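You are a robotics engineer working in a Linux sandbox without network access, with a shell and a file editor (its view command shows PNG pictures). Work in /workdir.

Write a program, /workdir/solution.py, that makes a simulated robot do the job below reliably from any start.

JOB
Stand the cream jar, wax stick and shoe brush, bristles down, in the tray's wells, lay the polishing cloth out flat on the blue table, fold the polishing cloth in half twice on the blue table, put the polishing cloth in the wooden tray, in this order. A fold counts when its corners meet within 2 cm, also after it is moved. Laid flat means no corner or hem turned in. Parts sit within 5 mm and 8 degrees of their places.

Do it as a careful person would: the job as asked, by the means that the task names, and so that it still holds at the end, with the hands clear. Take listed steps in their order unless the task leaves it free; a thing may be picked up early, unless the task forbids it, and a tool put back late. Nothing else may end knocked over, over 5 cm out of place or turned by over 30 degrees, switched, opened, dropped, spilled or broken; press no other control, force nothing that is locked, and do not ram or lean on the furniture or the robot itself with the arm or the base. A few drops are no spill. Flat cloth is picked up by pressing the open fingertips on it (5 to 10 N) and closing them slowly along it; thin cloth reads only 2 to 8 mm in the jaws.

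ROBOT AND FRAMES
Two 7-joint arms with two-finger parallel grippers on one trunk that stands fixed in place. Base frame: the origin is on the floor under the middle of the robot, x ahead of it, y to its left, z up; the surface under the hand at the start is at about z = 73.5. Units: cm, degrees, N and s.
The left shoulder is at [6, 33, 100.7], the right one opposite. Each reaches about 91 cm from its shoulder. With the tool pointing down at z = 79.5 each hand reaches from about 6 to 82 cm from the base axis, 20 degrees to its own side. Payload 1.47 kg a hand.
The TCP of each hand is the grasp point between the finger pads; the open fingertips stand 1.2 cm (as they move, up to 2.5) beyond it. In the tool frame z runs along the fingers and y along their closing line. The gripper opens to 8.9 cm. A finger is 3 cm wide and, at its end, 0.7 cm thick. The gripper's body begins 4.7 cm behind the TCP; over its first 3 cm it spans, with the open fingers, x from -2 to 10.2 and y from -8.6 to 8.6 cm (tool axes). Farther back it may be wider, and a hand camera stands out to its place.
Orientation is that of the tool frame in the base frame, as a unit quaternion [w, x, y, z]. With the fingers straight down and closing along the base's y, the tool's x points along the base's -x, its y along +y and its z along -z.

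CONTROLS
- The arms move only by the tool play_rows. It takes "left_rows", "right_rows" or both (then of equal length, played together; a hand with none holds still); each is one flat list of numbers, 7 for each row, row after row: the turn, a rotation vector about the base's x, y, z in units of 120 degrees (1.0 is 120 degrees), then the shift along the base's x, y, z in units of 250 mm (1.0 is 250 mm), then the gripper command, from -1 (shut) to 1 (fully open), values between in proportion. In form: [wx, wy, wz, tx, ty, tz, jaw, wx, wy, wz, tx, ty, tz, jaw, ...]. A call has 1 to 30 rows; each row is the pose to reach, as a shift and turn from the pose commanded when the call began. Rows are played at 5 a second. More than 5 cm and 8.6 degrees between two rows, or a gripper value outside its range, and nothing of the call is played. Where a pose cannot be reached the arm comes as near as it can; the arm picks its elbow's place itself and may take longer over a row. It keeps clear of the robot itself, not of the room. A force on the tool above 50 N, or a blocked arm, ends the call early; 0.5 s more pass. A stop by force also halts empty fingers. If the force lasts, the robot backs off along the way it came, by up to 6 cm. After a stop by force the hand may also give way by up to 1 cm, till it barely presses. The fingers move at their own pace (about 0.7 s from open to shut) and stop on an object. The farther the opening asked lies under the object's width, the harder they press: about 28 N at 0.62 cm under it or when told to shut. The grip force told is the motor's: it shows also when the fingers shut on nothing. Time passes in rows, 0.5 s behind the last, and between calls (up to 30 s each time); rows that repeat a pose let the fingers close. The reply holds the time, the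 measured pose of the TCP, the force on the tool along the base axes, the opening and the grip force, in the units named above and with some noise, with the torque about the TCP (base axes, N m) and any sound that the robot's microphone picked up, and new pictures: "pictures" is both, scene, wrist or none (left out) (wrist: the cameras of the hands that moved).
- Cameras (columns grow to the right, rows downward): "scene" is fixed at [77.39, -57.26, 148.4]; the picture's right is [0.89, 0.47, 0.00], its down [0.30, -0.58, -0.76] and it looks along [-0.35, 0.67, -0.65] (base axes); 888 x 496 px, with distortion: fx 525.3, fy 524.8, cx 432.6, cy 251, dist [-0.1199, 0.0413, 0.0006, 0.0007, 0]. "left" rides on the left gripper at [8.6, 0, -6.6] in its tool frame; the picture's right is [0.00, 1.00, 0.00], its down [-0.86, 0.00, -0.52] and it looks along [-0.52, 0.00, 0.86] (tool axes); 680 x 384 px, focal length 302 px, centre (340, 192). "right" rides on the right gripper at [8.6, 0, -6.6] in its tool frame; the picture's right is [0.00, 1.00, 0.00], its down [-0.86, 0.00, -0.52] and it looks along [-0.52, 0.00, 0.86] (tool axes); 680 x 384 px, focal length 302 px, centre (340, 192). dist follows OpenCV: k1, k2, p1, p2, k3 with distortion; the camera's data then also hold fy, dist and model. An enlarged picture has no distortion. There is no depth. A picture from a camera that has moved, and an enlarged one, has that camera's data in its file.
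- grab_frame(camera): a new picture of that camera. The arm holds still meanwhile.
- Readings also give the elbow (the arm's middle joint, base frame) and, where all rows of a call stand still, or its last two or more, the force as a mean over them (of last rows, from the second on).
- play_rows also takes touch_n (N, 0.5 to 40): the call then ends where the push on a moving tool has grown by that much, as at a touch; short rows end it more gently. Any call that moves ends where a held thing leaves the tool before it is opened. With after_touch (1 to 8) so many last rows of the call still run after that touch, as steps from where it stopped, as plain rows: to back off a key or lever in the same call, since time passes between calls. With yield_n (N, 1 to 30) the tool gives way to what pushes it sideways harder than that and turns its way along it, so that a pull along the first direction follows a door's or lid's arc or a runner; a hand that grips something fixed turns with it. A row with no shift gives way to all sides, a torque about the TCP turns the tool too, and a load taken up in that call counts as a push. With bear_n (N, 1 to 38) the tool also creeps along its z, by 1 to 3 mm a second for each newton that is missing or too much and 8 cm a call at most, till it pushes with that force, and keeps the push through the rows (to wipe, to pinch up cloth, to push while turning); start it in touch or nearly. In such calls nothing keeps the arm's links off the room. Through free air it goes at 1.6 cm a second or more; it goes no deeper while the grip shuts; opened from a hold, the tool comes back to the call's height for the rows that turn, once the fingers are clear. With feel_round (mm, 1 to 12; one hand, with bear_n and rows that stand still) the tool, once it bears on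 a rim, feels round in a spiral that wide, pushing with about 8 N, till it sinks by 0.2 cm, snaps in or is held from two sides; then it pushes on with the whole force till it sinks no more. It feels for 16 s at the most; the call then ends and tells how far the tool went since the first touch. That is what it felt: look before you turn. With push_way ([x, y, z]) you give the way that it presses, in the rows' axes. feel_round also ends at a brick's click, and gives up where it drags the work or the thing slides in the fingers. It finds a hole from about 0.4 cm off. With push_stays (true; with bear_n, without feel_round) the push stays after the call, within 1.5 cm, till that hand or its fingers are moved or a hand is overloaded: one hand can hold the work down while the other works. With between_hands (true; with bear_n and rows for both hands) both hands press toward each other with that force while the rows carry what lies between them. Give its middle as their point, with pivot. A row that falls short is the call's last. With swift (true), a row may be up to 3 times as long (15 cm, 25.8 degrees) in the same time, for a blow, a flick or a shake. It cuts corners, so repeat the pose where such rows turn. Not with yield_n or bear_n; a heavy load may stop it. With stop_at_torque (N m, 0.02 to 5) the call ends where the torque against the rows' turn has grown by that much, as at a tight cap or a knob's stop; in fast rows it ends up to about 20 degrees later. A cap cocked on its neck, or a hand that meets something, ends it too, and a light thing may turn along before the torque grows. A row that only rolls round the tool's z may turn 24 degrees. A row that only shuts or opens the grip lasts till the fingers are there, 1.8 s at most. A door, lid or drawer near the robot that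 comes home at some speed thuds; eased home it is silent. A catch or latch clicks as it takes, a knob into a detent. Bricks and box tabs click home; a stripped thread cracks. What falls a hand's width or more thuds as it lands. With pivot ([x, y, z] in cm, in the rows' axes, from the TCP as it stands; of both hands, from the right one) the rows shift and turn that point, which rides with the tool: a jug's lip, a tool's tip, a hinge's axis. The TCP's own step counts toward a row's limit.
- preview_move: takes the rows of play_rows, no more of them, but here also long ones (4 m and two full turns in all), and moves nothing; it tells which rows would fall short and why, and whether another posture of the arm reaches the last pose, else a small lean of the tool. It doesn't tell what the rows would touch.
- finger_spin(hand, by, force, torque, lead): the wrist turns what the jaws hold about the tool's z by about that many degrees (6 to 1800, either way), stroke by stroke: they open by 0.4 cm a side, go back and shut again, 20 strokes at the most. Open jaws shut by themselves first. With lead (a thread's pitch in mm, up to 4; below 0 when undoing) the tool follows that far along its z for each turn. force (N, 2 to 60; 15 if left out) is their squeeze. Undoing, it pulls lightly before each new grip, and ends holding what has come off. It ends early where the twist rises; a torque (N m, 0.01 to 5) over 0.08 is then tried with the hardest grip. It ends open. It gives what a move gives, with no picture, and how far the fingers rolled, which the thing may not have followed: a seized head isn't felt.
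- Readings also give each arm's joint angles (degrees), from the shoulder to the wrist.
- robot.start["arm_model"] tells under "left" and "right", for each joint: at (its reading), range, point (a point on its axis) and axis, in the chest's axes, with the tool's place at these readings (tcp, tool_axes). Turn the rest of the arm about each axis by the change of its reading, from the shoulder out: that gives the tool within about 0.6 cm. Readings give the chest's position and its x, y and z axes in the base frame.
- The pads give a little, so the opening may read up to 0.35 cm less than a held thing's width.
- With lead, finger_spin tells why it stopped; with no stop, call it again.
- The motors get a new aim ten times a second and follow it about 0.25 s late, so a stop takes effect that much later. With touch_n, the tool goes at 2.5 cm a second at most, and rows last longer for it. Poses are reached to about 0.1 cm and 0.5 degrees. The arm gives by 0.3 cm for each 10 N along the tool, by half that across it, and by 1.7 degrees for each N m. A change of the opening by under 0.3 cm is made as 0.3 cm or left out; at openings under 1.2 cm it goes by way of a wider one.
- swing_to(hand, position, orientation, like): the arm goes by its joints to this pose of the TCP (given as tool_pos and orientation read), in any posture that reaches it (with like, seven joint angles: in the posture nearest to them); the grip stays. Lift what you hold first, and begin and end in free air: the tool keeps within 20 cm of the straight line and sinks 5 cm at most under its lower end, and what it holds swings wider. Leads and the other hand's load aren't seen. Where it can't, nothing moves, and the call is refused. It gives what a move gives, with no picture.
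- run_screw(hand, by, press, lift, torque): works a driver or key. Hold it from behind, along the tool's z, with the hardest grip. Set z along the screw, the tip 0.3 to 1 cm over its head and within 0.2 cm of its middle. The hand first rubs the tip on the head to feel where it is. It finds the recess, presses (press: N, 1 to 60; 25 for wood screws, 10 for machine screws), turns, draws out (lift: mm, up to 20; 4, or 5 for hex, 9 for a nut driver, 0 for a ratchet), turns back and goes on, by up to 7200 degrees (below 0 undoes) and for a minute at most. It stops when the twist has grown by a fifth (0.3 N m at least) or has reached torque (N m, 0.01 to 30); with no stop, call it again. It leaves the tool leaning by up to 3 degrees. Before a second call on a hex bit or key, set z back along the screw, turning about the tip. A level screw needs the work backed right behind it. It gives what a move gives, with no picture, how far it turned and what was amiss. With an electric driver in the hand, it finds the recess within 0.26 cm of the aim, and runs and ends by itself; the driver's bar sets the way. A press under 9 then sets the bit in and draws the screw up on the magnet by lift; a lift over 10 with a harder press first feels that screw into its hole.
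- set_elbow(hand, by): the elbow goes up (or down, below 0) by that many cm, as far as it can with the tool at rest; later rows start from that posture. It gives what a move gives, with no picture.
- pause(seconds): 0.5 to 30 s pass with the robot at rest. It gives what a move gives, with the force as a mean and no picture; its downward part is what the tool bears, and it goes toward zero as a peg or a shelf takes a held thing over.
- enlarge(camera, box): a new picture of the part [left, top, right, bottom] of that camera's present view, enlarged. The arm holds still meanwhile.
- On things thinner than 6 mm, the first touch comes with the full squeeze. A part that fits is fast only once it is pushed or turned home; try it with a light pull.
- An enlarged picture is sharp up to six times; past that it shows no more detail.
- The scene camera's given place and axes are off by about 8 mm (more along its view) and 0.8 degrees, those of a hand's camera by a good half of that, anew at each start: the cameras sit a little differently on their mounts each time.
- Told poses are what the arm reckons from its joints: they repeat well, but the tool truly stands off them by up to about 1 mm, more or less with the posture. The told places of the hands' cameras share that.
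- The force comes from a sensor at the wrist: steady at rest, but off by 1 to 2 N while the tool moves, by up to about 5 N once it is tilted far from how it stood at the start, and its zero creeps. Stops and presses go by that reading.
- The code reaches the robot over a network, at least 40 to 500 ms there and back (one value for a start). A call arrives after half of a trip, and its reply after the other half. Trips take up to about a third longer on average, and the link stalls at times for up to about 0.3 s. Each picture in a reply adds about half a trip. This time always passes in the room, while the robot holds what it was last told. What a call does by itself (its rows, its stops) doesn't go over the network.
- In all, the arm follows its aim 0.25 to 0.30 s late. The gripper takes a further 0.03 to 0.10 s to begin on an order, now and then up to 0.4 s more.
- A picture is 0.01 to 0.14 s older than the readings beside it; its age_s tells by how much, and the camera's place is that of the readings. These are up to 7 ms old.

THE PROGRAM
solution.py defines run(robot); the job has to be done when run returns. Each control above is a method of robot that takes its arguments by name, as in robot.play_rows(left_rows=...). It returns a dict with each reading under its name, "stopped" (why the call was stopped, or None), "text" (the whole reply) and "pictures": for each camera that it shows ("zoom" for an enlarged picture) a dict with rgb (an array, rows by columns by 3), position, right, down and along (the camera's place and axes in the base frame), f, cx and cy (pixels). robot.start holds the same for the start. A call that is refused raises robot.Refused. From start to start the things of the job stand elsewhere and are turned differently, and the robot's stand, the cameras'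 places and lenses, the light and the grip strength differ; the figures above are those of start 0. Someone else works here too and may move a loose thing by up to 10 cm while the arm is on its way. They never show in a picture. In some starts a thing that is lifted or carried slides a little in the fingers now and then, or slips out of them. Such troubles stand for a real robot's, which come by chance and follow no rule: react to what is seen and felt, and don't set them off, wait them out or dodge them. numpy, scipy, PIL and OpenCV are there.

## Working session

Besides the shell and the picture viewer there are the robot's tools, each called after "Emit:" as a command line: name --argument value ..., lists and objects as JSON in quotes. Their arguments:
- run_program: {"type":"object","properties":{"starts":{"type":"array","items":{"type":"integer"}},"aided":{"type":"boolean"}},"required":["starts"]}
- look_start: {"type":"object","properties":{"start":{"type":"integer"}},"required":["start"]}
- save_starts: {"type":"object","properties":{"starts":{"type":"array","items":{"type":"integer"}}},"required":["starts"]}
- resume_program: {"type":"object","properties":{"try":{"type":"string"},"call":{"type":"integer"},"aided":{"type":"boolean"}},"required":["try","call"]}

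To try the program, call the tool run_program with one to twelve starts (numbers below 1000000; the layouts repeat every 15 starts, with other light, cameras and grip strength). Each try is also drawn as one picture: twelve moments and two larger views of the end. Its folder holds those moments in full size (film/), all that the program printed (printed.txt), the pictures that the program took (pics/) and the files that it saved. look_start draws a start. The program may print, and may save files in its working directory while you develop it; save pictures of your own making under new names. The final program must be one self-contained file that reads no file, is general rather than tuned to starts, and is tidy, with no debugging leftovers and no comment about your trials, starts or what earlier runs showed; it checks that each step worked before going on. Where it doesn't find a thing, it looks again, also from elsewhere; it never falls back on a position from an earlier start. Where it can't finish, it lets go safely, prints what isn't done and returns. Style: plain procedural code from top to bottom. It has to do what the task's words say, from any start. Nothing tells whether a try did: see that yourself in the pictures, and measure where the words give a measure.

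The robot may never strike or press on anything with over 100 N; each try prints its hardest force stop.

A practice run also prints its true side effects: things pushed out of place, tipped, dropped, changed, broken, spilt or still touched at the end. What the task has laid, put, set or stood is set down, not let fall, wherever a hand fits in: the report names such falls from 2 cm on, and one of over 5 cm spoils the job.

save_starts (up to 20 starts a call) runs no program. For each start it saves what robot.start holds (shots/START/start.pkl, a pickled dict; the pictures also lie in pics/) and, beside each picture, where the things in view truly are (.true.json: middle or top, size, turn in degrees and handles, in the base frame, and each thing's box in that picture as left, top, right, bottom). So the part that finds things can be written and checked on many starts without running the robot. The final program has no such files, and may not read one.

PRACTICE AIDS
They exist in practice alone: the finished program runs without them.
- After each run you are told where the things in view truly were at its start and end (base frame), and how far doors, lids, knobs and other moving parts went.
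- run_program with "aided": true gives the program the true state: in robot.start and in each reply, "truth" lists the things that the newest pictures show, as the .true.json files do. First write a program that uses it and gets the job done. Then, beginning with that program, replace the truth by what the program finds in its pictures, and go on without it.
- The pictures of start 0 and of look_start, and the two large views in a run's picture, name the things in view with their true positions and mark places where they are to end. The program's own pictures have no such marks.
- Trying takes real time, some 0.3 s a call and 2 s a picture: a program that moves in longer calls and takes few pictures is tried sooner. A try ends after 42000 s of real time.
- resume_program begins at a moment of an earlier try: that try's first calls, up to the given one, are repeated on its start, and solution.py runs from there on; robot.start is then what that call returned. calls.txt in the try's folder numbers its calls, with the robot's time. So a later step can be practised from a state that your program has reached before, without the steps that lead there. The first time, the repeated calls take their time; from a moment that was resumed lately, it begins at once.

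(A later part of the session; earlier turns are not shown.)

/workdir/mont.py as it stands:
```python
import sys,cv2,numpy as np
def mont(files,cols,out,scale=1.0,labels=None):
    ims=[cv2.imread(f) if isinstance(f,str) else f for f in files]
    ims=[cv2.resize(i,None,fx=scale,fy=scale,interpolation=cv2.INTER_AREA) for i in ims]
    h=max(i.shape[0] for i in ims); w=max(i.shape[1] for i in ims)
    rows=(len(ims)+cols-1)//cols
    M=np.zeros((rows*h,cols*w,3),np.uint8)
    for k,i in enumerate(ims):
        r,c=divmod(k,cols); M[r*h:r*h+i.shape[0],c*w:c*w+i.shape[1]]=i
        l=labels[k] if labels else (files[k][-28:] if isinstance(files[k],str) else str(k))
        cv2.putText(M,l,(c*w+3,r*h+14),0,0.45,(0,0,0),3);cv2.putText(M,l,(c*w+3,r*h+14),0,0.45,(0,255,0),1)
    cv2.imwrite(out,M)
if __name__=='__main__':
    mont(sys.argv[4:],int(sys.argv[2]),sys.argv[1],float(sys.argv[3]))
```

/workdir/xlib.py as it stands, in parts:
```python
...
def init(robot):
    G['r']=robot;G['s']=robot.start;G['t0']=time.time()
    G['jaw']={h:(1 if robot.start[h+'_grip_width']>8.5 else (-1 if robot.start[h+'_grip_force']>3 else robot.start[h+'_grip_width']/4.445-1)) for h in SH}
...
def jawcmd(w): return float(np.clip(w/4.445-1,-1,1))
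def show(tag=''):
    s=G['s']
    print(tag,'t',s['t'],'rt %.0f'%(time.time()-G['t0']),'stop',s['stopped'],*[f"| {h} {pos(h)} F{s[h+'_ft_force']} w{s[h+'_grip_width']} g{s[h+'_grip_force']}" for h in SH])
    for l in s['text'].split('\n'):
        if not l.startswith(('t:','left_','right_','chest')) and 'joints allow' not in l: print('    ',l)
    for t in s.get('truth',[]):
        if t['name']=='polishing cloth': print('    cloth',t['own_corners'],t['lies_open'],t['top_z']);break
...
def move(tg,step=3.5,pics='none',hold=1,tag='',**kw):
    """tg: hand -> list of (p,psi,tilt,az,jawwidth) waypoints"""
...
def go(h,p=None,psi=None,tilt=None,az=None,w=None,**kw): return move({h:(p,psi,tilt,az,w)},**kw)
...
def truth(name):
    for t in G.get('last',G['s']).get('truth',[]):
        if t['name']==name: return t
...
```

Emit:
run_program --starts '[13,9,11]' --aided true

```text
start 13: the program ran to its end; ended at 89 s after 30 calls; force stops 0; side effects: none; picture: runs/004_start13/film.png
truly, at the start (base frame, cm): shoe brush middle [72.0, 30.5, 75.2], turned 135.0 degrees; cream jar middle [77.2, 21.7, 75.5], turned 130.0 degrees; wax stick middle [68.0, 3.1, 76.4], turned -13.0 degrees; polishing cloth middle [71.0, -16.1, 75.5], its own corners [[68.2, -5.7, 73.6], [71.0, -16.7, 73.6], [81.0, -24.3, 75.4], [65.9, -11.2, 76.1]], 19% lying open; blue table top [59.0, 0.5, 73.5], turned 0.0 degrees; wooden tray top [48.5, 20.0, 74.1], turned -90.0 degrees; ninth strap end middle [58.6, -38.8, 82.3], turned to 125.0 degrees (shut 0.0, open 125.0); first strap end middle [62.2, -38.3, 82.2], turned to 125.0 degrees (shut 0.0, open 125.0); second strap end middle [64.5, -38.3, 82.2], turned to 125.0 degrees (shut 0.0, open 125.0); third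 strap end middle [67.0, -38.7, 82.2], turned to 125.0 degrees (shut 0.0, open 125.0); fourth strap end middle [68.9, -41.2, 82.2], turned to 125.0 degrees (shut 0.0, open 125.0); eighth strap end middle [58.6, -45.2, 82.3], turned to 125.0 degrees (shut 0.0, open 125.0); fifth strap end middle [67.5, -43.8, 82.2], turned to 125.0 degrees (shut 0.0, open 125.0); seventh strap end middle [62.9, -45.6, 82.2], turned to 125.0 degrees (shut 0.0, open 125.0); sixth strap end middle [65.4, -45.2, 82.2], turned to 125.0 degrees (shut 0.0, open 125.0); moulded upper middle [61.2, -42.1, 78.1], turned 0.0 degrees
truly, at the end (base frame, cm): shoe brush middle [72.0, 30.5, 75.2], turned 135.0 degrees; cream jar middle [77.2, 21.7, 75.5], turned 130.0 degrees; wax stick middle [68.0, 3.1, 76.4], turned -13.0 degrees; polishing cloth middle [57.8, -12.4, 74.6], its own corners [[62.5, -13.8, 73.7], [63.0, -14.8, 74.5], [37.4, -11.6, 74.9], [61.9, -6.1, 74.7]], 37% lying open; blue table top [59.0, 0.5, 73.5], turned 0.0 degrees; wooden tray top [48.5, 20.0, 74.1], turned -90.0 degrees; small punch middle [44.2, 40.0, 76.5], turned -90.0 degrees; small punch middle [39.8, 40.0, 76.5], turned -90.0 degrees; medium punch middle [48.6, 40.0, 76.5], turned -90.0 degrees; small punch middle [35.4, 40.0, 76.5], turned -90.0 degrees; medium punch middle [46.4, 44.0, 76.5], turned -90.0 degrees; small punch middle [50.8, 44.0, 76.5], turned -90.0 degrees; large punch middle [42.0, 44.0, 76.5], turned -90.0 degrees; medium punch middle [37.6, 44.0, 76.5], turned -90.0 degrees; punch rack middle [42.0, 42.0, 74.6], turned -90.0 degrees; medium punch middle [33.2, 44.0, 76.5], turned -90.0 degrees
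truly, parts that move: ninth strap end turns from 0 (shut) to 125 (open) degrees: 125 at the start, 125 to 125 on the way, 125 at the end; first strap end turns from 0 (shut) to 125 (open) degrees: 125 at the start, 125 to 125 on the way, 125 at the end; second strap end turns from 0 (shut) to 125 (open) degrees: 125 at the start, 125 to 125 on the way, 125 at the end; third strap end turns from 0 (shut) to 125 (open) degrees: 125 at the start, 125 to 125 on the way, 125 at the end; fourth strap end turns from 0 (shut) to 125 (open) degrees: 125 at the start, 125 to 125 on the way, 125 at the end; eighth strap end turns from 0 (shut) to 125 (open) degrees: 125 at the start, 125 to 125 on the way, 125 at the end; fifth strap end turns from 0 (shut) to 125 (open) degrees: 125 at the start, 125 to 125 on the way, 125 at the end; seventh strap end turns from 0 (shut) to 125 (open) degrees: 125 at the start, 125 to 125 on the way, 125 at the end
-0.1, 0.0] w8.88 g0.1 | right [ 79.41 -23.05  84.01] F[-0.7, 0.7, 0.3] w5.04 g0.1
    cloth [[68.2, -5.7, 73.6], [71.0, -16.7, 73.6], [81.0, -24.3, 75.4], [65.9, -11.2, 76.1]] 0.19 80.9
 t 57.9 rt 41 stop stopped in row 10 (right hand): the force on the tool changed by as much as was asked; the commanded pose now lies on the row's line, as far along as the tool got | left [ 44.98  35.01 107.99] F[0.1, -0.1, -0.1] w8.88 g0.0 | right [ 79.45 -23.01  76.44] F[-0.2, 0.5, 1.3] w5.04 g0.3
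     stopped in row 10 (right hand): the force on the tool changed by as much as was asked; the commanded pose now lies on the row's line, as far along as the tool got
    cloth [[68.2, -5.7, 73.6], [71.0, -16.7, 73.6], [80.2, -23.8, 75.1], [65.9, -11.2, 76.2]] 0.19 80.7
grip t 66.1 rt 60 stop None | left [ 44.96  35.01 108.  ] F[0.1, -0.1, -0.2] w8.88 g0.1 | right [ 79.59 -23.    76.35] F[-1.3, -0.2, 6.4] w0.29 g6.6
    cloth [[68.1, -5.7, 73.6], [71.2, -16.6, 73.6], [80.2, -23.4, 75.0], [65.7, -11.7, 76.3]] 0.18 80.6
 t 71.3 rt 77 stop None | left [48.04 21.97 99.99] F[-0.7, 0.0, -0.4] w8.88 g0.0 | right [ 54.88 -12.01 121.6 ] F[-0.2, 0.9, -0.1] w0.2 g5.0
    cloth [[58.3, -12.6, 79.5], [58.7, -13.4, 93.4], [56.1, -12.0, 120.7], [55.1, -5.0, 92.5]] 0.12 120.8
 t 74.9 rt 86 stop None | left [48.   22.01 99.96] F[-1.4, -0.6, -1.0] w8.88 g0.0 | right [ 54.89 -12.02 121.59] F[-0.3, 0.6, 0.0] w0.2 g5.1
    cloth [[59.7, -13.8, 79.6], [57.9, -15.3, 93.5], [56.1, -12.0, 120.7], [56.3, -6.0, 92.2]] 0.12 120.8
 t 81.5 rt 108 stop None | left [ 44.96  30.02 105.04] F[-0.3, 0.1, 0.1] w8.88 g0.2 | right [ 37.99 -12.02  77.02] F[0.1, 0.0, 0.0] w0.2 g5.3
    cloth [[62.5, -13.8, 73.7], [62.9, -14.9, 74.6], [38.6, -12.0, 75.6], [61.8, -6.1, 74.6]] 0.36 77.6
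 t 84.2 rt 113 stop None | left [ 44.96  30.03 105.04] F[-0.4, 0.0, -0.1] w8.88 g0.0 | right [ 38.03 -12.02  77.04] F[0.2, 0.2, -0.1] w4.96 g0.1
    cloth [[62.5, -13.8, 73.7], [63.0, -14.8, 74.5], [37.4, -11.6, 74.9], [61.9, -6.1, 74.7]] 0.37 77.6
 t 86.2 rt 114 stop None | left [ 44.96  30.03 105.04] F[-0.3, 0.0, 0.1] w8.88 g0.0 | right [ 39.98 -11.98  90.04] F[0.0, -0.1, -0.1] w4.96 g0.0
    cloth [[62.5, -13.8, 73.7], [63.0, -14.8, 74.5], [37.4, -11.6, 74.9], [61.9, -6.1, 74.7]] 0.37 77.6
 t 88.7 rt 117 stop None | left [ 44.96  30.03 105.04] F[-0.4, 0.0, 0.1] w8.88 g0.1 | right [ 58.07 -12.01 105.01] F[-0.5, 1.2, -0.2] w4.96 g0.0
    cloth [[62.5, -13.8, 73.7], [63.0, -14.8, 74.5], [37.4, -11.6, 74.9], [61.9, -6.1, 74.7]] 0.37 77.6

start 9: the program ran to its end; ended at 39 s after 11 calls; force stops 0; side effects: none; picture: runs/004_start9/film.png
truly, at the start (base frame, cm): shoe brush middle [78.4, 19.6, 75.2], turned 92.0 degrees; cream jar middle [70.7, 5.9, 75.5], turned 95.0 degrees; wax stick middle [68.9, -0.1, 76.4], turned 51.0 degrees; polishing cloth middle [68.3, -14.4, 75.5], its own corners [[66.0, -3.7, 73.6], [67.8, -12.7, 73.6], [77.4, -23.2, 73.6], [61.4, -13.5, 73.6]], 25% lying open; blue table top [59.0, 0.5, 73.5], turned 0.0 degrees; wooden tray top [48.5, 20.0, 74.1], turned -90.0 degrees; small punch middle [44.2, 40.0, 76.5], turned -90.0 degrees; medium punch middle [48.6, 40.0, 76.5], turned -90.0 degrees; wooden tray middle [52.0, 20.0, 74.8], turned -90.0 degrees; small punch middle [39.8, 40.0, 76.5], turned -90.0 degrees; small punch middle [35.4, 40.0, 76.5], turned -90.0 degrees; small punch middle [50.8, 44.0, 76.5], turned -90.0 degrees; medium punch middle [46.4, 44.0, 76.5], turned -90.0 degrees; large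 punch middle [42.0, 44.0, 76.5], turned -90.0 degrees; medium punch middle [37.6, 44.0, 76.5], turned -90.0 degrees; punch rack middle [42.0, 42.0, 74.6], turned -90.0 degrees
truly, at the end (base frame, cm): shoe brush middle [78.4, 19.6, 75.2], turned 92.0 degrees; cream jar middle [70.7, 5.9, 75.5], turned 95.0 degrees; wax stick middle [68.9, -0.1, 76.4], turned 51.0 degrees; polishing cloth middle [68.7, -14.2, 75.4], its own corners [[65.9, -3.7, 73.6], [67.8, -12.6, 73.6], [79.0, -20.4, 73.6], [61.2, -14.8, 73.6]], 26% lying open; blue table top [59.0, 0.5, 73.5], turned 0.0 degrees; wooden tray top [48.5, 20.0, 74.1], turned -90.0 degrees; small punch middle [44.2, 40.0, 76.5], turned -90.0 degrees; small punch middle [39.8, 40.0, 76.5], turned -90.0 degrees; medium punch middle [48.6, 40.0, 76.5], turned -90.0 degrees; small punch middle [35.4, 40.0, 76.5], turned -90.0 degrees; medium punch middle [46.4, 44.0, 76.5], turned -90.0 degrees; small punch middle [50.8, 44.0, 76.5], turned -90.0 degrees; large punch middle [42.0, 44.0, 76.5], turned -90.0 degrees; medium punch middle [37.6, 44.0, 76.5], turned -90.0 degrees; punch rack middle [42.0, 42.0, 74.6], turned -90.0 degrees; medium punch middle [33.2, 44.0, 76.5], turned -90.0 degrees
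truly, parts that move: ninth strap end turns from 0 (shut) to 125 (open) degrees: 125 at the start, 125 to 125 on the way, 125 at the end; first strap end turns from 0 (shut) to 125 (open) degrees: 125 at the start, 125 to 125 on the way, 125 at the end; third strap end turns from 0 (shut) to 125 (open) degrees: 125 at the start, 125 to 125 on the way, 125 at the end; eighth strap end turns from 0 (shut) to 125 (open) degrees: 125 at the start, 125 to 125 on the way, 125 at the end; sixth strap end turns from 0 (shut) to 125 (open) degrees: 125 at the start, 125 to 125 on the way, 125 at the end; seventh strap end turns from 0 (shut) to 125 (open) degrees: 125 at the start, 125 to 125 on the way, 125 at the end
03] F[0.0, -0.1, 0.2] w8.88 g0.0 | right [ 75.97 -21.78  84.08] F[0.1, 0.2, 0.3] w5.0 g0.0
    cloth [[66.0, -3.7, 73.6], [67.8, -12.7, 73.6], [77.4, -23.2, 73.6], [61.4, -13.5, 73.6]] 0.25 78.9
 t 13.5 rt 10 stop stopped in row 10 (right hand): the force on the tool changed by as much as was asked; the commanded pose now lies on the row's line, as far along as the tool got | left [ 45.    34.97 108.03] F[-0.1, -0.2, 0.3] w8.88 g0.1 | right [ 75.96 -21.94  76.37] F[0.1, 0.0, 0.8] w5.0 g0.6
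     stopped in row 10 (right hand): the force on the tool changed by as much as was asked; the commanded pose now lies on the row's line, as far along as the tool got
    cloth [[66.0, -3.7, 73.6], [67.8, -12.7, 73.6], [77.4, -23.3, 73.6], [61.4, -13.5, 73.6]] 0.25 78.9
grip t 16.3 rt 17 stop None | left [ 44.99  34.98 108.03] F[0.0, -0.1, 0.2] w8.88 g0.1 | right [ 76.04 -21.88  76.24] F[-1.1, -0.2, 5.3] w0.0 g19.5
    cloth [[65.9, -3.7, 73.6], [67.8, -12.6, 73.6], [79.1, -20.4, 73.6], [61.2, -14.8, 73.6]] 0.26 78.8
 t 21.3 rt 23 stop None | left [ 48.03  22.02 100.02] F[0.7, -0.9, 0.1] w8.88 g0.0 | right [ 54.9  -11.99 121.7 ] F[-0.1, -0.3, 0.3] w0.0 g19.1
    cloth [[65.9, -3.7, 73.6], [67.8, -12.6, 73.6], [79.0, -20.4, 73.6], [61.2, -14.8, 73.6]] 0.26 78.8
 t 24.7 rt 26 stop None | left [47.97 21.95 99.93] F[0.8, -1.1, 0.1] w8.88 g0.0 | right [ 55.01 -12.04 121.71] F[0.0, -0.3, 0.3] w0.0 g19.2
    cloth [[65.9, -3.7, 73.6], [67.8, -12.6, 73.6], [79.0, -20.4, 73.6], [61.2, -14.8, 73.6]] 0.26 78.8
 t 31.3 rt 32 stop None | left [ 45.02  30.04 105.07] F[0.0, -0.2, 0.1] w8.88 g0.1 | right [ 37.9  -11.99  77.  ] F[0.0, 0.0, -0.2] w0.0 g19.5
    cloth [[65.9, -3.7, 73.6], [67.8, -12.6, 73.6], [79.0, -20.4, 73.6], [61.2, -14.8, 73.6]] 0.26 78.8
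 t 33.8 rt 33 stop None | left [ 45.02  30.04 105.07] F[0.1, -0.2, 0.0] w8.88 g0.1 | right [ 37.95 -11.98  77.03] F[-0.1, 0.0, -0.1] w4.97 g0.0
    cloth [[65.9, -3.7, 73.6], [67.8, -12.6, 73.6], [79.0, -20.4, 73.6], [61.2, -14.8, 73.6]] 0.26 78.8
 t 35.8 rt 34 stop None | left [ 45.02  30.04 105.07] F[0.2, -0.3, 0.2] w8.88 g0.0 | right [ 40.   -12.    89.98] F[0.0, 0.1, -0.1] w4.97 g0.0
    cloth [[65.9, -3.7, 73.6], [67.8, -12.6, 73.6], [79.0, -20.4, 73.6], [61.2, -14.8, 73.6]] 0.26 78.8
 t 38.3 rt 37 stop None | left [ 45.02  30.05 105.07] F[0.2, 0.1, 0.2] w8.88 g0.1 | right [ 58.04 -12.02 104.99] F[-0.3, -0.3, 0.5] w4.97 g0.0
    cloth [[65.9, -3.7, 73.6], [67.8, -12.6, 73.6], [79.0, -20.4, 73.6], [61.2, -14.8, 73.6]] 0.26 78.8

start 11: the program ran to its end; ended at 46 s after 11 calls; force stops 0; side effects: none; picture: runs/004_start11/film.png
truly, at the start (base frame, cm): shoe brush middle [69.7, 4.5, 75.2], turned 22.0 degrees; cream jar middle [57.3, 3.3, 75.5], turned -127.0 degrees; wax stick middle [68.9, 26.7, 76.4], turned -94.0 degrees; polishing cloth middle [71.6, -14.1, 75.2], its own corners [[70.9, -4.1, 73.6], [72.5, -13.3, 73.6], [79.3, -21.3, 73.7], [63.4, -12.8, 73.9]], 20% lying open; blue table top [59.0, 0.5, 73.5], turned 0.0 degrees; wooden tray top [48.5, 20.0, 74.1], turned -90.0 degrees; top plate middle [37.2, 59.5, 75.8], turned -90.0 degrees; guide plate middle [29.0, 59.5, 75.3], turned -90.0 degrees; ninth strap end middle [58.6, -38.8, 82.3], turned to 125.0 degrees (shut 0.0, open 125.0); medium punch middle [33.2, 44.0, 76.5], turned -90.0 degrees; medium punch middle [37.6, 44.0, 76.5], turned -90.0 degrees; die base middle [46.5, 59.5, 78.6], turned -90.0 degrees; first strap end middle [62.2, -38.3, 82.2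], turned to 125.0 degrees (shut 0.0, open 125.0); large punch middle [42.0, 44.0, 76.5], turned -90.0 degrees; small punch middle [35.4, 40.0, 76.5], turned -90.0 degrees; medium punch middle [46.4, 44.0, 76.5], turned -90.0 degrees
truly, at the end (base frame, cm): shoe brush middle [69.7, 4.5, 75.2], turned 22.0 degrees; cream jar middle [57.3, 3.3, 75.5], turned -127.0 degrees; wax stick middle [68.9, 26.7, 76.4], turned -94.0 degrees; polishing cloth middle [71.9, -13.7, 75.2], its own corners [[70.8, -4.1, 73.6], [72.6, -13.1, 73.6], [80.9, -20.0, 73.6], [63.3, -13.3, 73.9]], 20% lying open; blue table top [59.0, 0.5, 73.5], turned 0.0 degrees; wooden tray top [48.5, 20.0, 74.1], turned -90.0 degrees; small punch middle [44.2, 40.0, 76.5], turned -90.0 degrees; small punch middle [39.8, 40.0, 76.5], turned -90.0 degrees; medium punch middle [48.6, 40.0, 76.5], turned -90.0 degrees; small punch middle [35.4, 40.0, 76.5], turned -90.0 degrees; medium punch middle [46.4, 44.0, 76.5], turned -90.0 degrees; small punch middle [50.8, 44.0, 76.5], turned -90.0 degrees; large punch middle [42.0, 44.0, 76.5], turned -90.0 degrees; medium punch middle [37.6, 44.0, 76.5], turned -90.0 degrees; punch rack middle [42.0, 42.0, 74.6], turned -90.0 degrees; medium punch middle [33.2, 44.0, 76.5], turned -90.0 degrees
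truly, parts that move: ninth strap end turns from 0 (shut) to 125 (open) degrees: 125 at the start, 125 to 125 on the way, 125 at the end; first strap end turns from 0 (shut) to 125 (open) degrees: 125 at the start, 125 to 125 on the way, 125 at the end; second strap end turns from 0 (shut) to 125 (open) degrees: 125 at the start, 125 to 125 on the way, 125 at the end; third strap end turns from 0 (shut) to 125 (open) degrees: 125 at the start, 125 to 125 on the way, 125 at the end; eighth strap end turns from 0 (shut) to 125 (open) degrees: 125 at the start, 125 to 125 on the way, 125 at the end; fourth strap end turns from 0 (shut) to 125 (open) degrees: 125 at the start, 125 to 125 on the way, 125 at the end; sixth strap end turns from 0 (shut) to 125 (open) degrees: 125 at the start, 125 to 125 on the way, 125 at the end; seventh strap end turns from 0 (shut) to 125 (open) degrees: 125 at the start, 125 to 125 on the way, 125 at the end
[ 45.02  35.02 107.98] F[0.1, 0.0, -0.1] w8.88 g0.0 | right [ 77.79 -19.95  83.99] F[0.0, 0.1, 0.2] w5.01 g0.1
    cloth [[70.9, -4.1, 73.6], [72.5, -13.3, 73.6], [79.3, -21.3, 73.7], [63.4, -12.8, 73.9]] 0.2 79.7
 t 13.2 rt 12 stop stopped in row 9 (right hand): the force on the tool changed by as much as was asked; the commanded pose now lies on the row's line, as far along as the tool got | left [ 45.02  35.01 107.98] F[-0.1, 0.1, -0.1] w8.88 g0.1 | right [ 77.81 -19.87  76.33] F[0.2, -0.3, 1.5] w5.01 g0.1
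     stopped in row 9 (right hand): the force on the tool changed by as much as was asked; the commanded pose now lies on the row's line, as far along as the tool got
    cloth [[70.9, -4.1, 73.6], [72.5, -13.3, 73.6], [79.3, -21.4, 73.6], [63.4, -12.8, 73.8]] 0.2 79.2
grip t 25.7 rt 42 stop None | left [ 45.01  35.01 107.99] F[0.1, 0.1, 0.0] w8.88 g0.0 | right [ 77.99 -19.9   76.18] F[-0.1, -0.6, 6.2] w0.0 g2.9
    cloth [[70.8, -4.1, 73.6], [72.6, -13.1, 73.6], [81.1, -19.6, 73.6], [63.3, -13.3, 73.9]] 0.2 78.9
 t 30.4 rt 49 stop None | left [48.05 22.04 99.99] F[-0.6, -0.4, 1.0] w8.88 g0.1 | right [ 54.87 -12.01 121.6 ] F[-0.2, 0.4, 0.4] w0.0 g2.9
    cloth [[70.8, -4.1, 73.6], [72.6, -13.1, 73.6], [80.9, -20.0, 73.6], [63.3, -13.3, 73.9]] 0.2 79.0
 t 32.9 rt 51 stop None | left [ 47.95  21.91 100.02] F[-1.3, -0.1, 1.1] w8.88 g0.0 | right [ 54.89 -12.03 121.55] F[-0.3, 0.2, 0.6] w0.0 g2.7
    cloth [[70.8, -4.1, 73.6], [72.6, -13.1, 73.6], [80.9, -20.0, 73.6], [63.3, -13.3, 73.9]] 0.2 79.0
 t 39.2 rt 56 stop None | left [ 45.03  30.09 105.01] F[0.1, 0.2, 0.2] w8.88 g0.0 | right [ 38.01 -11.99  77.03] F[0.3, 0.0, 0.1] w0.0 g2.9
    cloth [[70.8, -4.1, 73.6], [72.6, -13.1, 73.6], [80.9, -20.0, 73.6], [63.3, -13.3, 73.9]] 0.2 79.0
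 t 41.3 rt 57 stop None | left [ 45.03  30.09 105.01] F[0.2, 0.3, 0.2] w8.88 g0.0 | right [ 38.04 -12.    77.05] F[0.2, 0.1, 0.1] w5.01 g0.2
    cloth [[70.8, -4.1, 73.6], [72.6, -13.1, 73.6], [80.9, -20.0, 73.6], [63.3, -13.3, 73.9]] 0.2 79.0
 t 43.1 rt 58 stop None | left [ 45.03  30.09 105.01] F[0.4, 0.2, 0.0] w8.88 g0.1 | right [ 39.94 -12.02  89.95] F[0.2, -0.1, 0.0] w5.04 g0.1
    cloth [[70.8, -4.1, 73.6], [72.6, -13.1, 73.6], [80.9, -20.0, 73.6], [63.3, -13.3, 73.9]] 0.2 79.0
 t 45.5 rt 60 stop None | left [ 45.02  30.09 105.01] F[0.5, 0.5, 0.2] w8.88 g0.1 | right [ 58.05 -12.   105.07] F[-0.2, 0.3, 0.6] w5.04 g0.0
    cloth [[70.8, -4.1, 73.6], [72.6, -13.1, 73.6], [80.9, -20.0, 73.6], [63.3, -13.3, 73.9]] 0.2 79.0
```

```bash
cd /workdir; grep -A0 touch runs/004_start13/printed.txt | cut -c1-170; P=runs/004_start13/pics; python3 mont.py tmp/a.png 3 0.72 $(ls $P/*.png | tail -n 12); P=runs/004_start9/pics;  P2=runs/004_start11/pics; python3 mont.py tmp/b.png 3 0.72 $P/00[345]_right.png $P2/00[345]_right.png
```

```text
touch t 15.0 rt 9 stop None | left [ 44.98  35.   107.99] F[-0.1, 0.2, 0.1] w8.88 g0.1 | right [ 45.02 -20.04  74.77] F[0.3, -0.6, 1.1] w8.88 g0.0
--
touch t 22.1 rt 14 stop None | left [ 44.98  35.   107.99] F[0.0, 0.1, 0.3] w8.88 g0.0 | right [ 44.93 -19.99  75.37] F[0.1, 0.0, 0.8] w7.0 g0.3
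--
touch t 28.7 rt 18 stop None | left [ 44.98  35.   107.99] F[0.1, 0.2, 0.2] w8.88 g0.0 | right [ 45.03 -20.    75.81] F[-0.1, -0.5, 0.6] w4.99 g0.0
--
touch t 35.1 rt 22 stop None | left [ 44.98  35.   107.99] F[0.0, -0.1, 0.2] w8.88 g0.0 | right [ 45.03 -19.99  75.97] F[0.0, 0.1, 0.3] w3.0 g0.0
--
touch t 41.5 rt 26 stop None | left [ 44.98  35.01 107.99] F[-0.1, 0.0, 0.2] w8.88 g0.0 | right [ 45.01 -19.97  76.02] F[0.0, 0.1, 0.3] w1.48 g0.1
--
touch t 48.0 rt 31 stop None | left [ 44.98  35.   107.99] F[0.0, -0.1, 0.1] w8.88 g0.1 | right [ 44.94 -20.05  75.92] F[-0.2, 0.1, 0.3] w0.0 g19.6
```

View /workdir/tmp/a.png

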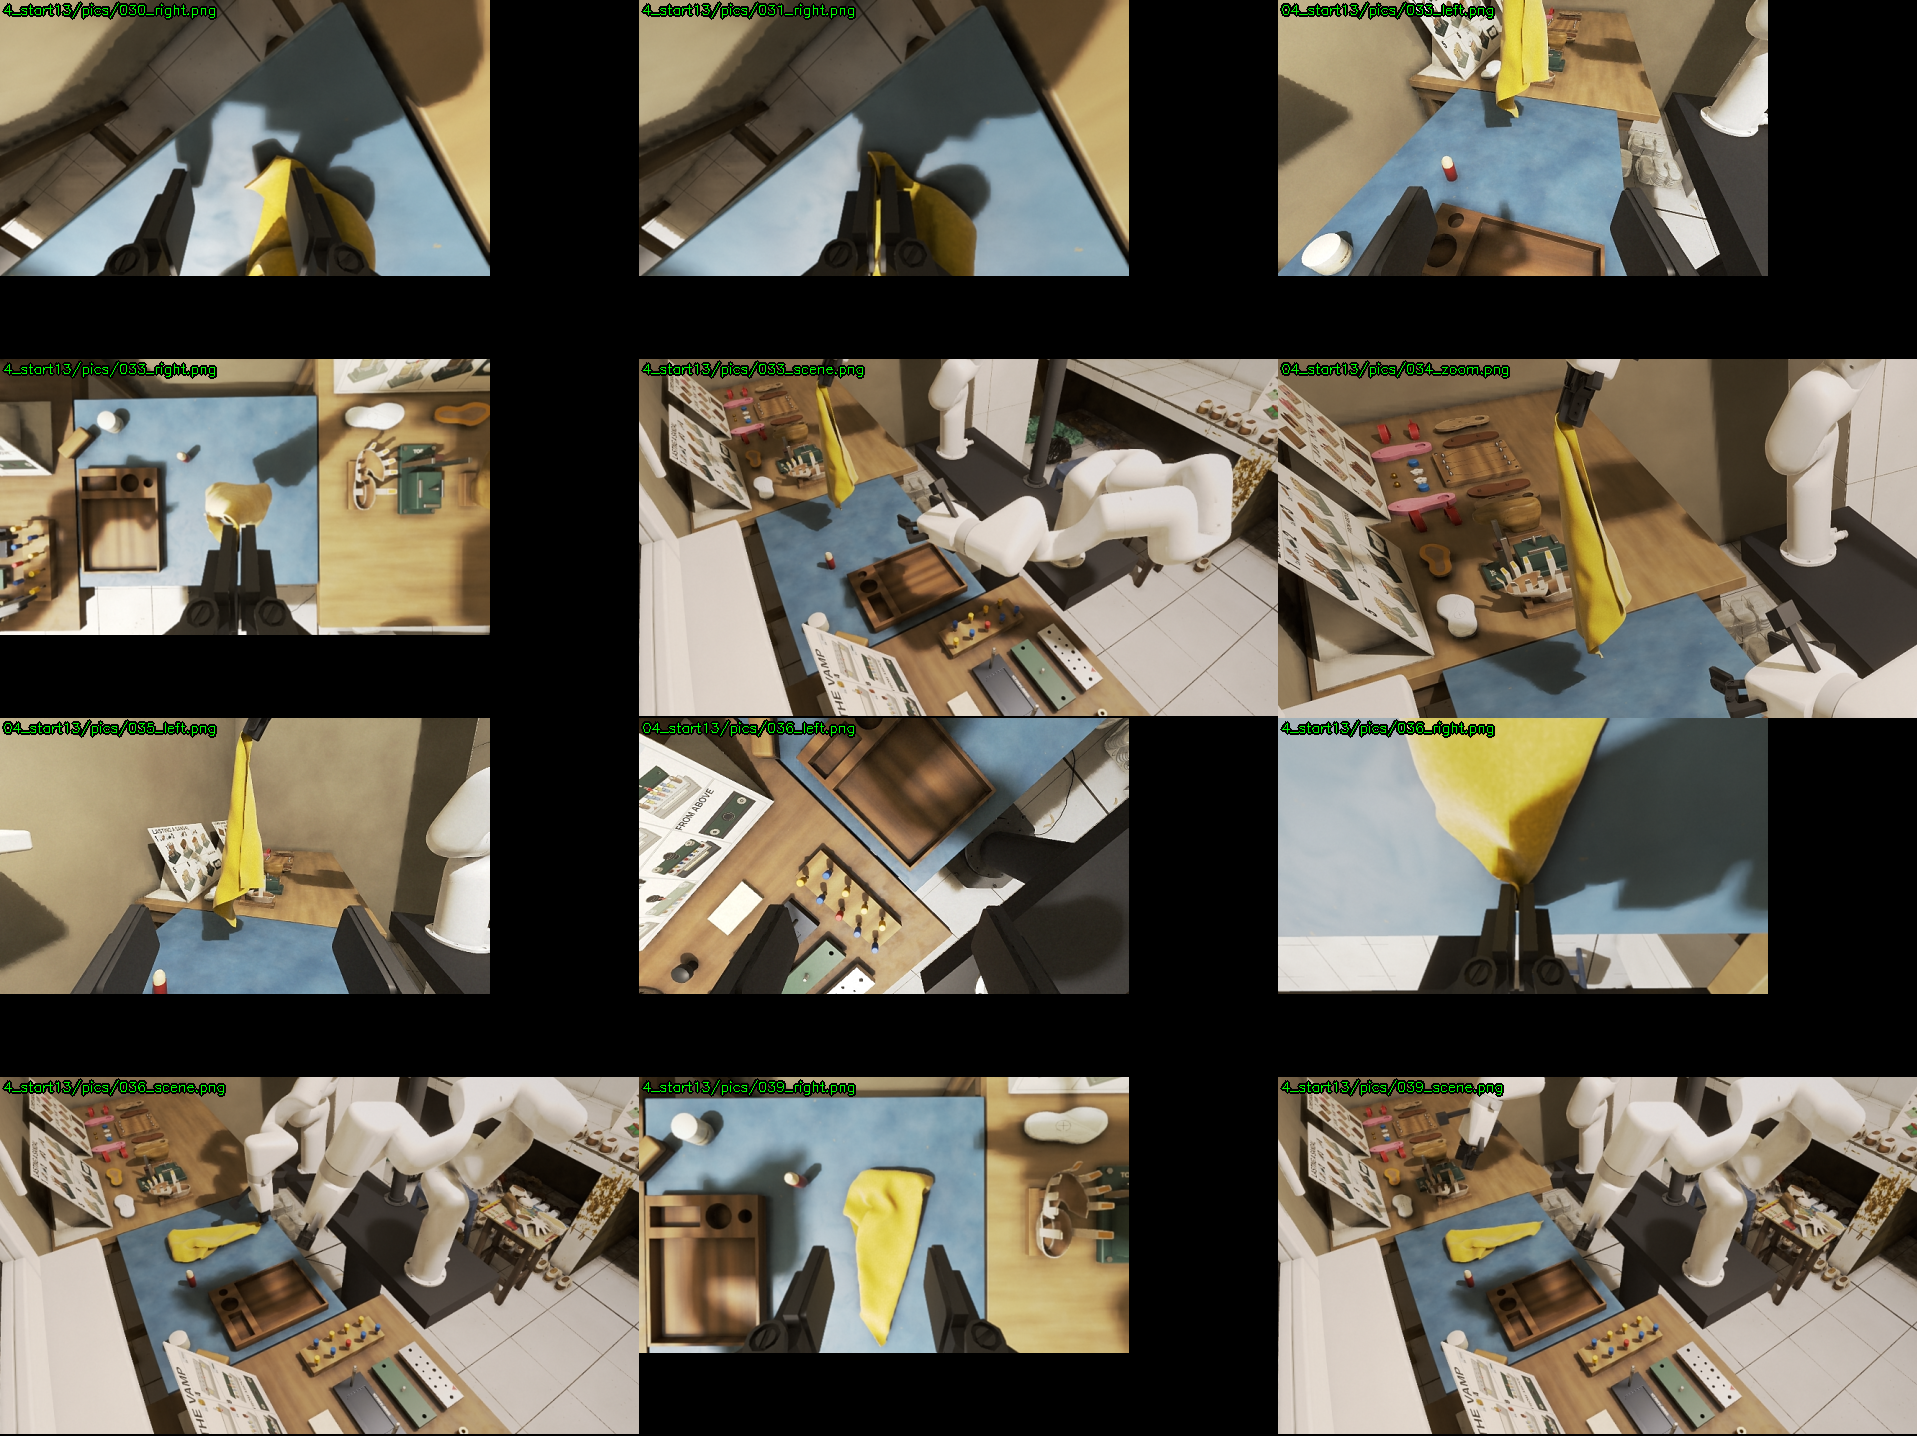

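View /workdir/tmp/b.png

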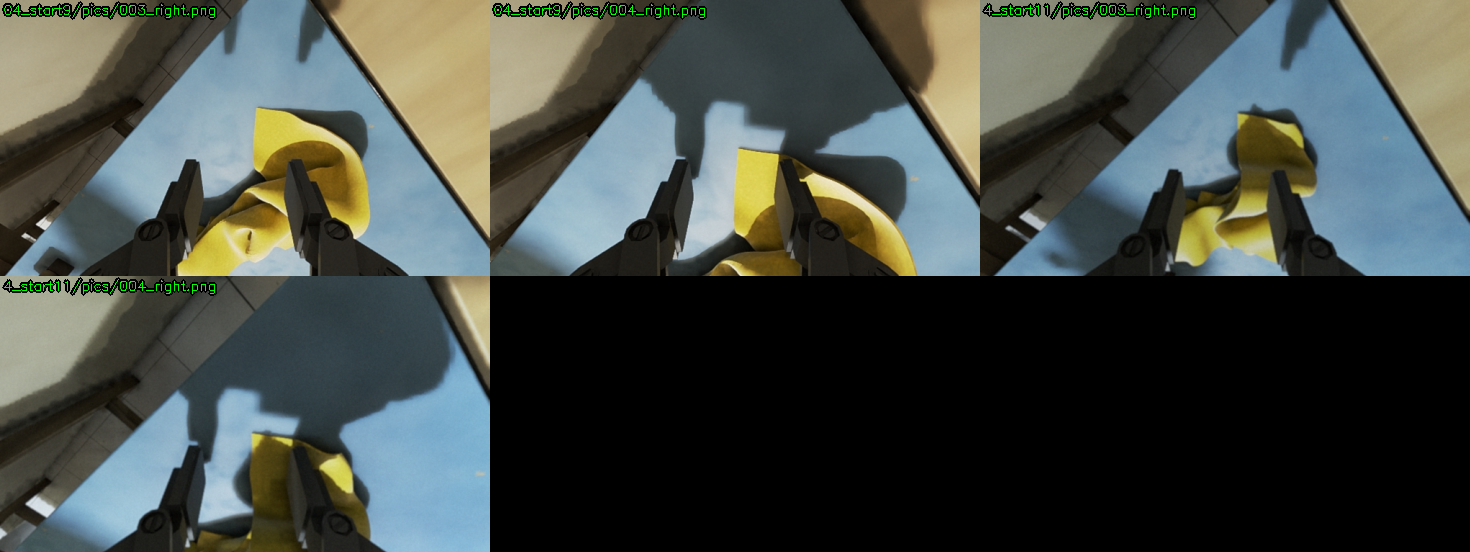

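```bash
cd /workdir; python3 - <<'E'
s=open('xlib.py').read()
s=s.replace("def show(tag=''):","LOG=open('log.txt','w')\ndef log(*a): print(*a,file=LOG,flush=True)\ndef show(tag=''):")
a,b=s.split("def show(tag=''):")
b=b.replace("print(","log(")
open('xlib.py','w').write(a+"def show(tag=''):"+b)
E
cat > exp.py <<'E'
def run(robot):
    init(robot)
    ty=truth('wooden tray')['top'][1]
    move({'right':([48,-22,107],0,0),'left':([45,28,107],0,0)})
    move({'right':([58,-20,106],0,31),'left':([58,20,106],0,31)},pics='both',hold=2)
    move({'right':([45,-30,106],0,0),'left':([50,ty,92],0,0)},pics='wrist',hold=2)
    go('left',[54,ty-2,92],-90,10,-90,pics='wrist',hold=2)
    go('left',[60,ty,95],-180,10,0,pics='wrist',hold=2)
    go('left',[58,ty-1,84],-90,25,-90,pics='wrist',hold=2)
    go('left',[70,ty+3,90],0,20,0,pics='wrist',hold=2)
    go('left',[45,42,107],0,0,0)
    go('right',[50,ty-14,94],30,20,45,pics='wrist',hold=2)
    go('right',[54,ty-10,94],90,31,90,pics='wrist',hold=2)
    go('right',[54,ty-18,94],180,10,45,pics='wrist',hold=2)
    go('right',[54,ty-20,94],-90,10,45,pics='wrist',hold=2)
    go('right',[72,-10,90],0,20,0,pics='wrist',hold=2)
E
cat xlib.py exp.py > solution.py
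```

```text
(no output)
```

Emit:
run_program --starts '[1,3,6,8]' --aided true

```text
start 1: the program ran to its end; ended at 50 s after 14 calls; force stops 0; side effects: none; picture: runs/005_start1/film.png
truly, at the start (base frame, cm): shoe brush middle [75.9, 37.6, 75.2], turned 32.0 degrees; cream jar middle [76.0, 16.3, 75.5], turned 49.0 degrees; wax stick middle [66.1, -6.2, 76.4], turned -87.0 degrees; polishing cloth middle [73.0, -2.6, 75.9], its own corners [[70.3, 7.6, 73.6], [71.5, -3.2, 73.6], [82.5, -8.7, 75.2], [67.8, -1.5, 73.6]], 18% lying open; blue table top [59.0, 5.5, 73.5], turned 0.0 degrees; wooden tray top [48.5, 25.0, 74.1], turned -90.0 degrees; guide plate middle [29.0, 64.5, 75.3], turned -90.0 degrees; top plate middle [37.2, 64.5, 75.8], turned -90.0 degrees; medium punch middle [33.2, 49.0, 76.5], turned -90.0 degrees; medium punch middle [37.6, 49.0, 76.5], turned -90.0 degrees; eighth strap end middle [58.6, -40.2, 82.3], turned to 125.0 degrees (shut 0.0, open 125.0); small punch middle [35.4, 45.0, 76.5], turned -90.0 degrees; large punch middle [42.0, 49.0, 76.5], turned -90.0 degrees; small punch middle [39.8, 45.0, 76.5], turned -90.0 degrees; die base middle [46.5, 64.5, 78.6], turned -90.0 degrees; moulded upper middle [61.2, -37.1, 78.1], turned 0.0 degrees
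truly, at the end (base frame, cm): shoe brush middle [75.9, 37.6, 75.2], turned 32.0 degrees; cream jar middle [76.0, 16.3, 75.5], turned 49.0 degrees; wax stick middle [66.1, -6.2, 76.4], turned -87.0 degrees; polishing cloth middle [73.0, -2.6, 75.9], its own corners [[70.3, 7.6, 73.6], [71.5, -3.2, 73.6], [82.5, -8.7, 75.2], [67.8, -1.5, 73.6]], 18% lying open; blue table top [59.0, 5.5, 73.5], turned 0.0 degrees; wooden tray top [48.5, 25.0, 74.1], turned -90.0 degrees; small punch middle [44.2, 45.0, 76.5], turned -90.0 degrees; small punch middle [39.8, 45.0, 76.5], turned -90.0 degrees; medium punch middle [48.6, 45.0, 76.5], turned -90.0 degrees; fifth strap end middle [67.5, -38.8, 82.2], turned to 125.0 degrees (shut 0.0, open 125.0); medium punch middle [46.4, 49.0, 76.5], turned -90.0 degrees; small punch middle [50.8, 49.0, 76.5], turned -90.0 degrees; small punch middle [35.4, 45.0, 76.5], turned -90.0 degrees; large punch middle [42.0, 49.0, 76.5], turned -90.0 degrees; moulded upper middle [61.2, -37.1, 78.1], turned 0.0 degrees; sixth strap end middle [65.4, -40.2, 82.2], turned to 125.0 degrees (shut 0.0, open 125.0)
truly, parts that move: eighth strap end turns from 0 (shut) to 125 (open) degrees: 125 at the start, 125 to 125 on the way, 125 at the end; seventh strap end turns from 0 (shut) to 125 (open) degrees: 125 at the start, 125 to 125 on the way, 125 at the end; sixth strap end turns from 0 (shut) to 125 (open) degrees: 125 at the start, 125 to 125 on the way, 125 at the end; fifth strap end turns from 0 (shut) to 125 (open) degrees: 125 at the start, 125 to 125 on the way, 125 at the end; ninth strap end turns from 0 (shut) to 125 (open) degrees: 125 at the start, 125 to 125 on the way, 125 at the end; first strap end turns from 0 (shut) to 125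 (open) degrees: 125 at the start, 125 to 125 on the way, 125 at the end; second strap end turns from 0 (shut) to 125 (open) degrees: 125 at the start, 125 to 125 on the way, 125 at the end; third strap end turns from 0 (shut) to 125 (open) degrees: 125 at the start, 125 to 125 on the way, 125 at the end

start 3: the program ran to its end; ended at 52 s after 14 calls; force stops 0; side effects: none; picture: runs/005_start3/film.png
truly, at the start (base frame, cm): shoe brush middle [75.7, -3.3, 75.2], turned -40.0 degrees; cream jar middle [71.9, -20.2, 75.5], turned 167.0 degrees; wax stick middle [52.4, -11.0, 76.4], turned 103.0 degrees; polishing cloth middle [67.2, -18.1, 75.4], its own corners [[65.7, -7.0, 73.6], [68.6, -16.3, 73.6], [76.6, -29.5, 74.0], [58.5, -17.2, 73.7]], 29% lying open; blue table top [59.0, -9.5, 73.5], turned 0.0 degrees; wooden tray top [48.5, 10.0, 74.1], turned -90.0 degrees; wooden tray middle [52.0, 10.0, 74.8], turned -90.0 degrees; small punch middle [39.8, 30.0, 76.5], turned -90.0 degrees; small punch middle [35.4, 30.0, 76.5], turned -90.0 degrees; small punch middle [44.2, 30.0, 76.5], turned -90.0 degrees; medium punch middle [48.6, 30.0, 76.5], turned -90.0 degrees; medium punch middle [37.6, 34.0, 76.5], turned -90.0 degrees; medium punch middle [33.2, 34.0, 76.5], turned -90.0 degrees; large punch middle [42.0, 34.0, 76.5], turned -90.0 degrees; medium punch middle [46.4, 34.0, 76.5], turned -90.0 degrees; punch rack middle [42.0, 32.0, 74.6], turned -90.0 degrees
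truly, at the end (base frame, cm): shoe brush middle [75.7, -3.3, 75.2], turned -40.0 degrees; cream jar middle [71.9, -20.2, 75.5], turned 167.0 degrees; wax stick middle [52.4, -11.0, 76.4], turned 103.0 degrees; polishing cloth middle [67.2, -18.1, 75.4], its own corners [[65.7, -7.0, 73.6], [68.6, -16.3, 73.6], [76.6, -29.5, 74.0], [58.5, -17.2, 73.7]], 29% lying open; blue table top [59.0, -9.5, 73.5], turned 0.0 degrees; wooden tray top [48.5, 10.0, 74.1], turned -90.0 degrees; wooden tray middle [52.0, 10.0, 74.8], turned -90.0 degrees; die base middle [46.5, 49.5, 78.6], turned -90.0 degrees; top plate middle [37.2, 49.5, 75.8], turned -90.0 degrees; cutting pad middle [56.5, 49.5, 73.9], turned -90.0 degrees; guide plate middle [29.0, 49.5, 75.3], turned -90.0 degrees; leaflet middle [73.9, 49.5, 86.8], turned -90.0 degrees; first strap end middle [62.2, -48.3, 82.2], turned to 125.0 degrees (shut 0.0, open 125.0); ninth strap end middle [58.6, -48.8, 82.3], turned to 125.0 degrees (shut 0.0, open 125.0)
truly, parts that move: first strap end turns from 0 (shut) to 125 (open) degrees: 125 at the start, 125 to 125 on the way, 125 at the end; ninth strap end turns from 0 (shut) to 125 (open) degrees: 125 at the start, 125 to 125 on the way, 125 at the end

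start 6: the program ran to its end; ended at 50 s after 14 calls; force stops 0; side effects: none; picture: runs/005_start6/film.png
truly, at the start (base frame, cm): shoe brush middle [70.6, 18.2, 75.2], turned 96.0 degrees; cream jar middle [77.8, 26.6, 75.5], turned 10.0 degrees; wax stick middle [66.6, -8.1, 76.5], turned -152.0 degrees; polishing cloth middle [70.0, -10.6, 75.5], its own corners [[71.4, 2.1, 73.6], [71.2, -10.1, 73.6], [77.7, -22.3, 73.6], [61.8, -7.9, 73.6]], 32% lying open; blue table top [59.0, 0.5, 73.5], turned 0.0 degrees; wooden tray top [48.5, 20.0, 74.1], turned -90.0 degrees; top plate middle [37.2, 59.5, 75.8], turned -90.0 degrees; guide plate middle [29.0, 59.5, 75.3], turned -90.0 degrees; medium punch middle [33.2, 44.0, 76.5], turned -90.0 degrees; medium punch middle [37.6, 44.0, 76.5], turned -90.0 degrees; die base middle [46.5, 59.5, 78.6], turned -90.0 degrees; large punch middle [42.0, 44.0, 76.5], turned -90.0 degrees; small punch middle [35.4, 40.0, 76.5], turned -90.0 degrees; medium punch middle [46.4, 44.0, 76.5], turned -90.0 degrees; small punch middle [39.8, 40.0, 76.5], turned -90.0 degrees; small punch middle [44.2, 40.0, 76.5], turned -90.0 degrees
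truly, at the end (base frame, cm): shoe brush middle [70.6, 18.2, 75.2], turned 96.0 degrees; cream jar middle [77.8, 26.6, 75.5], turned 10.0 degrees; wax stick middle [66.6, -8.1, 76.5], turned -152.0 degrees; polishing cloth middle [70.0, -10.6, 75.5], its own corners [[71.4, 2.1, 73.6], [71.2, -10.1, 73.6], [77.7, -22.3, 73.6], [61.8, -7.9, 73.6]], 32% lying open; blue table top [59.0, 0.5, 73.5], turned 0.0 degrees; wooden tray top [48.5, 20.0, 74.1], turned -90.0 degrees; small punch middle [44.2, 40.0, 76.5], turned -90.0 degrees; medium punch middle [46.4, 44.0, 76.5], turned -90.0 degrees; small punch middle [39.8, 40.0, 76.5], turned -90.0 degrees; small punch middle [50.8, 44.0, 76.5], turned -90.0 degrees; medium punch middle [48.6, 40.0, 76.5], turned -90.0 degrees; large punch middle [42.0, 44.0, 76.5], turned -90.0 degrees; medium punch middle [37.6, 44.0, 76.5], turned -90.0 degrees; small punch middle [35.4, 40.0, 76.5], turned -90.0 degrees; medium punch middle [33.2, 44.0, 76.5], turned -90.0 degrees; punch rack middle [42.0, 42.0, 74.6], turned -90.0 degrees
truly, parts that move: ninth strap end turns from 0 (shut) to 125 (open) degrees: 125 at the start, 125 to 125 on the way, 125 at the end; first strap end turns from 0 (shut) to 125 (open) degrees: 125 at the start, 125 to 125 on the way, 125 at the end; second strap end turns from 0 (shut) to 125 (open) degrees: 125 at the start, 125 to 125 on the way, 125 at the end; third strap end turns from 0 (shut) to 125 (open) degrees: 125 at the start, 125 to 125 on the way, 125 at the end; fourth strap end turns from 0 (shut) to 125 (open) degrees: 125 at the start, 125 to 125 on the way, 125 at the end; eighth strap end turns from 0 (shut) to 125 (open) degrees: 125 at the start, 125 to 125 on the way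, 125 at the end; fifth strap end turns from 0 (shut) to 125 (open) degrees: 125 at the start, 125 to 125 on the way, 125 at the end; seventh strap end turns from 0 (shut) to 125 (open) degrees: 125 at the start, 125 to 125 on the way, 125 at the end

start 8: the program ran to its end; ended at 53 s after 14 calls; force stops 0; side effects: none; picture: runs/005_start8/film.png
truly, at the start (base frame, cm): shoe brush middle [74.1, 33.0, 75.2], turned 0.0 degrees; cream jar middle [76.7, 25.4, 75.5], turned 70.0 degrees; wax stick middle [67.9, -3.2, 76.4], turned -76.0 degrees; polishing cloth middle [75.5, -14.8, 75.8], its own corners [[79.1, -4.2, 73.8], [73.7, -15.1, 73.6], [82.7, -23.8, 74.2], [74.1, -9.1, 75.7]], 17% lying open; blue table top [59.0, 0.5, 73.5], turned 0.0 degrees; wooden tray top [48.5, 20.0, 74.1], turned -90.0 degrees; top plate middle [37.2, 59.5, 75.8], turned -90.0 degrees; guide plate middle [29.0, 59.5, 75.3], turned -90.0 degrees; rib rest middle [29.0, 59.5, 74.1], turned -90.0 degrees; die base middle [46.5, 59.5, 78.6], turned -90.0 degrees; medium punch middle [33.2, 44.0, 76.5], turned -90.0 degrees; medium punch middle [37.6, 44.0, 76.5], turned -90.0 degrees; large punch middle [42.0, 44.0, 76.5], turned -90.0 degrees; small punch middle [35.4, 40.0, 76.5], turned -90.0 degrees; medium punch middle [46.4, 44.0, 76.5], turned -90.0 degrees; small punch middle [39.8, 40.0, 76.5], turned -90.0 degrees
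truly, at the end (base frame, cm): shoe brush middle [74.1, 33.0, 75.2], turned 0.0 degrees; cream jar middle [76.7, 25.4, 75.5], turned 70.0 degrees; wax stick middle [67.9, -3.2, 76.4], turned -76.0 degrees; polishing cloth middle [75.5, -14.8, 75.8], its own corners [[79.1, -4.2, 73.8], [73.7, -15.1, 73.6], [82.7, -23.8, 74.2], [74.1, -9.1, 75.7]], 17% lying open; blue table top [59.0, 0.5, 73.5], turned 0.0 degrees; small punch middle [44.2, 40.0, 76.5], turned -90.0 degrees; medium punch middle [46.4, 44.0, 76.5], turned -90.0 degrees; small punch middle [39.8, 40.0, 76.5], turned -90.0 degrees; small punch middle [50.8, 44.0, 76.5], turned -90.0 degrees; medium punch middle [48.6, 40.0, 76.5], turned -90.0 degrees; large punch middle [42.0, 44.0, 76.5], turned -90.0 degrees; second strap end middle [64.5, -38.3, 82.2], turned to 125.0 degrees (shut 0.0, open 125.0); medium punch middle [37.6, 44.0, 76.5], turned -90.0 degrees; small punch middle [35.4, 40.0, 76.5], turned -90.0 degrees; first strap end middle [62.2, -38.3, 82.2], turned to 125.0 degrees (shut 0.0, open 125.0); medium punch middle [33.2, 44.0, 76.5], turned -90.0 degrees
truly, parts that move: ninth strap end turns from 0 (shut) to 125 (open) degrees: 125 at the start, 125 to 125 on the way, 125 at the end; first strap end turns from 0 (shut) to 125 (open) degrees: 125 at the start, 125 to 125 on the way, 125 at the end; second strap end turns from 0 (shut) to 125 (open) degrees: 125 at the start, 125 to 125 on the way, 125 at the end; third strap end turns from 0 (shut) to 125 (open) degrees: 125 at the start, 125 to 125 on the way, 125 at the end; fourth strap end turns from 0 (shut) to 125 (open) degrees: 125 at the start, 125 to 125 on the way, 125 at the end; eighth strap end turns from 0 (shut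) to 125 (open) degrees: 125 at the start, 125 to 125 on the way, 125 at the end; fifth strap end turns from 0 (shut) to 125 (open) degrees: 125 at the start, 125 to 125 on the way, 125 at the end; seventh strap end turns from 0 (shut) to 125 (open) degrees: 125 at the start, 125 to 125 on the way, 125 at the end
```

```bash
cd /workdir; ls runs; grep -h -v -E "cloth|^ t" runs/005_*/log.txt | cut -c1-200; P=runs/005_start1/pics; python3 mont.py tmp/a.png 3 0.9 $(ls $P/*_{left,right}.png | tail -n +1 | grep -v 000_)
```

```text
002_start0
003_start13
004_start11
004_start13
004_start9
005_start1
005_start3
005_start6
005_start8
```

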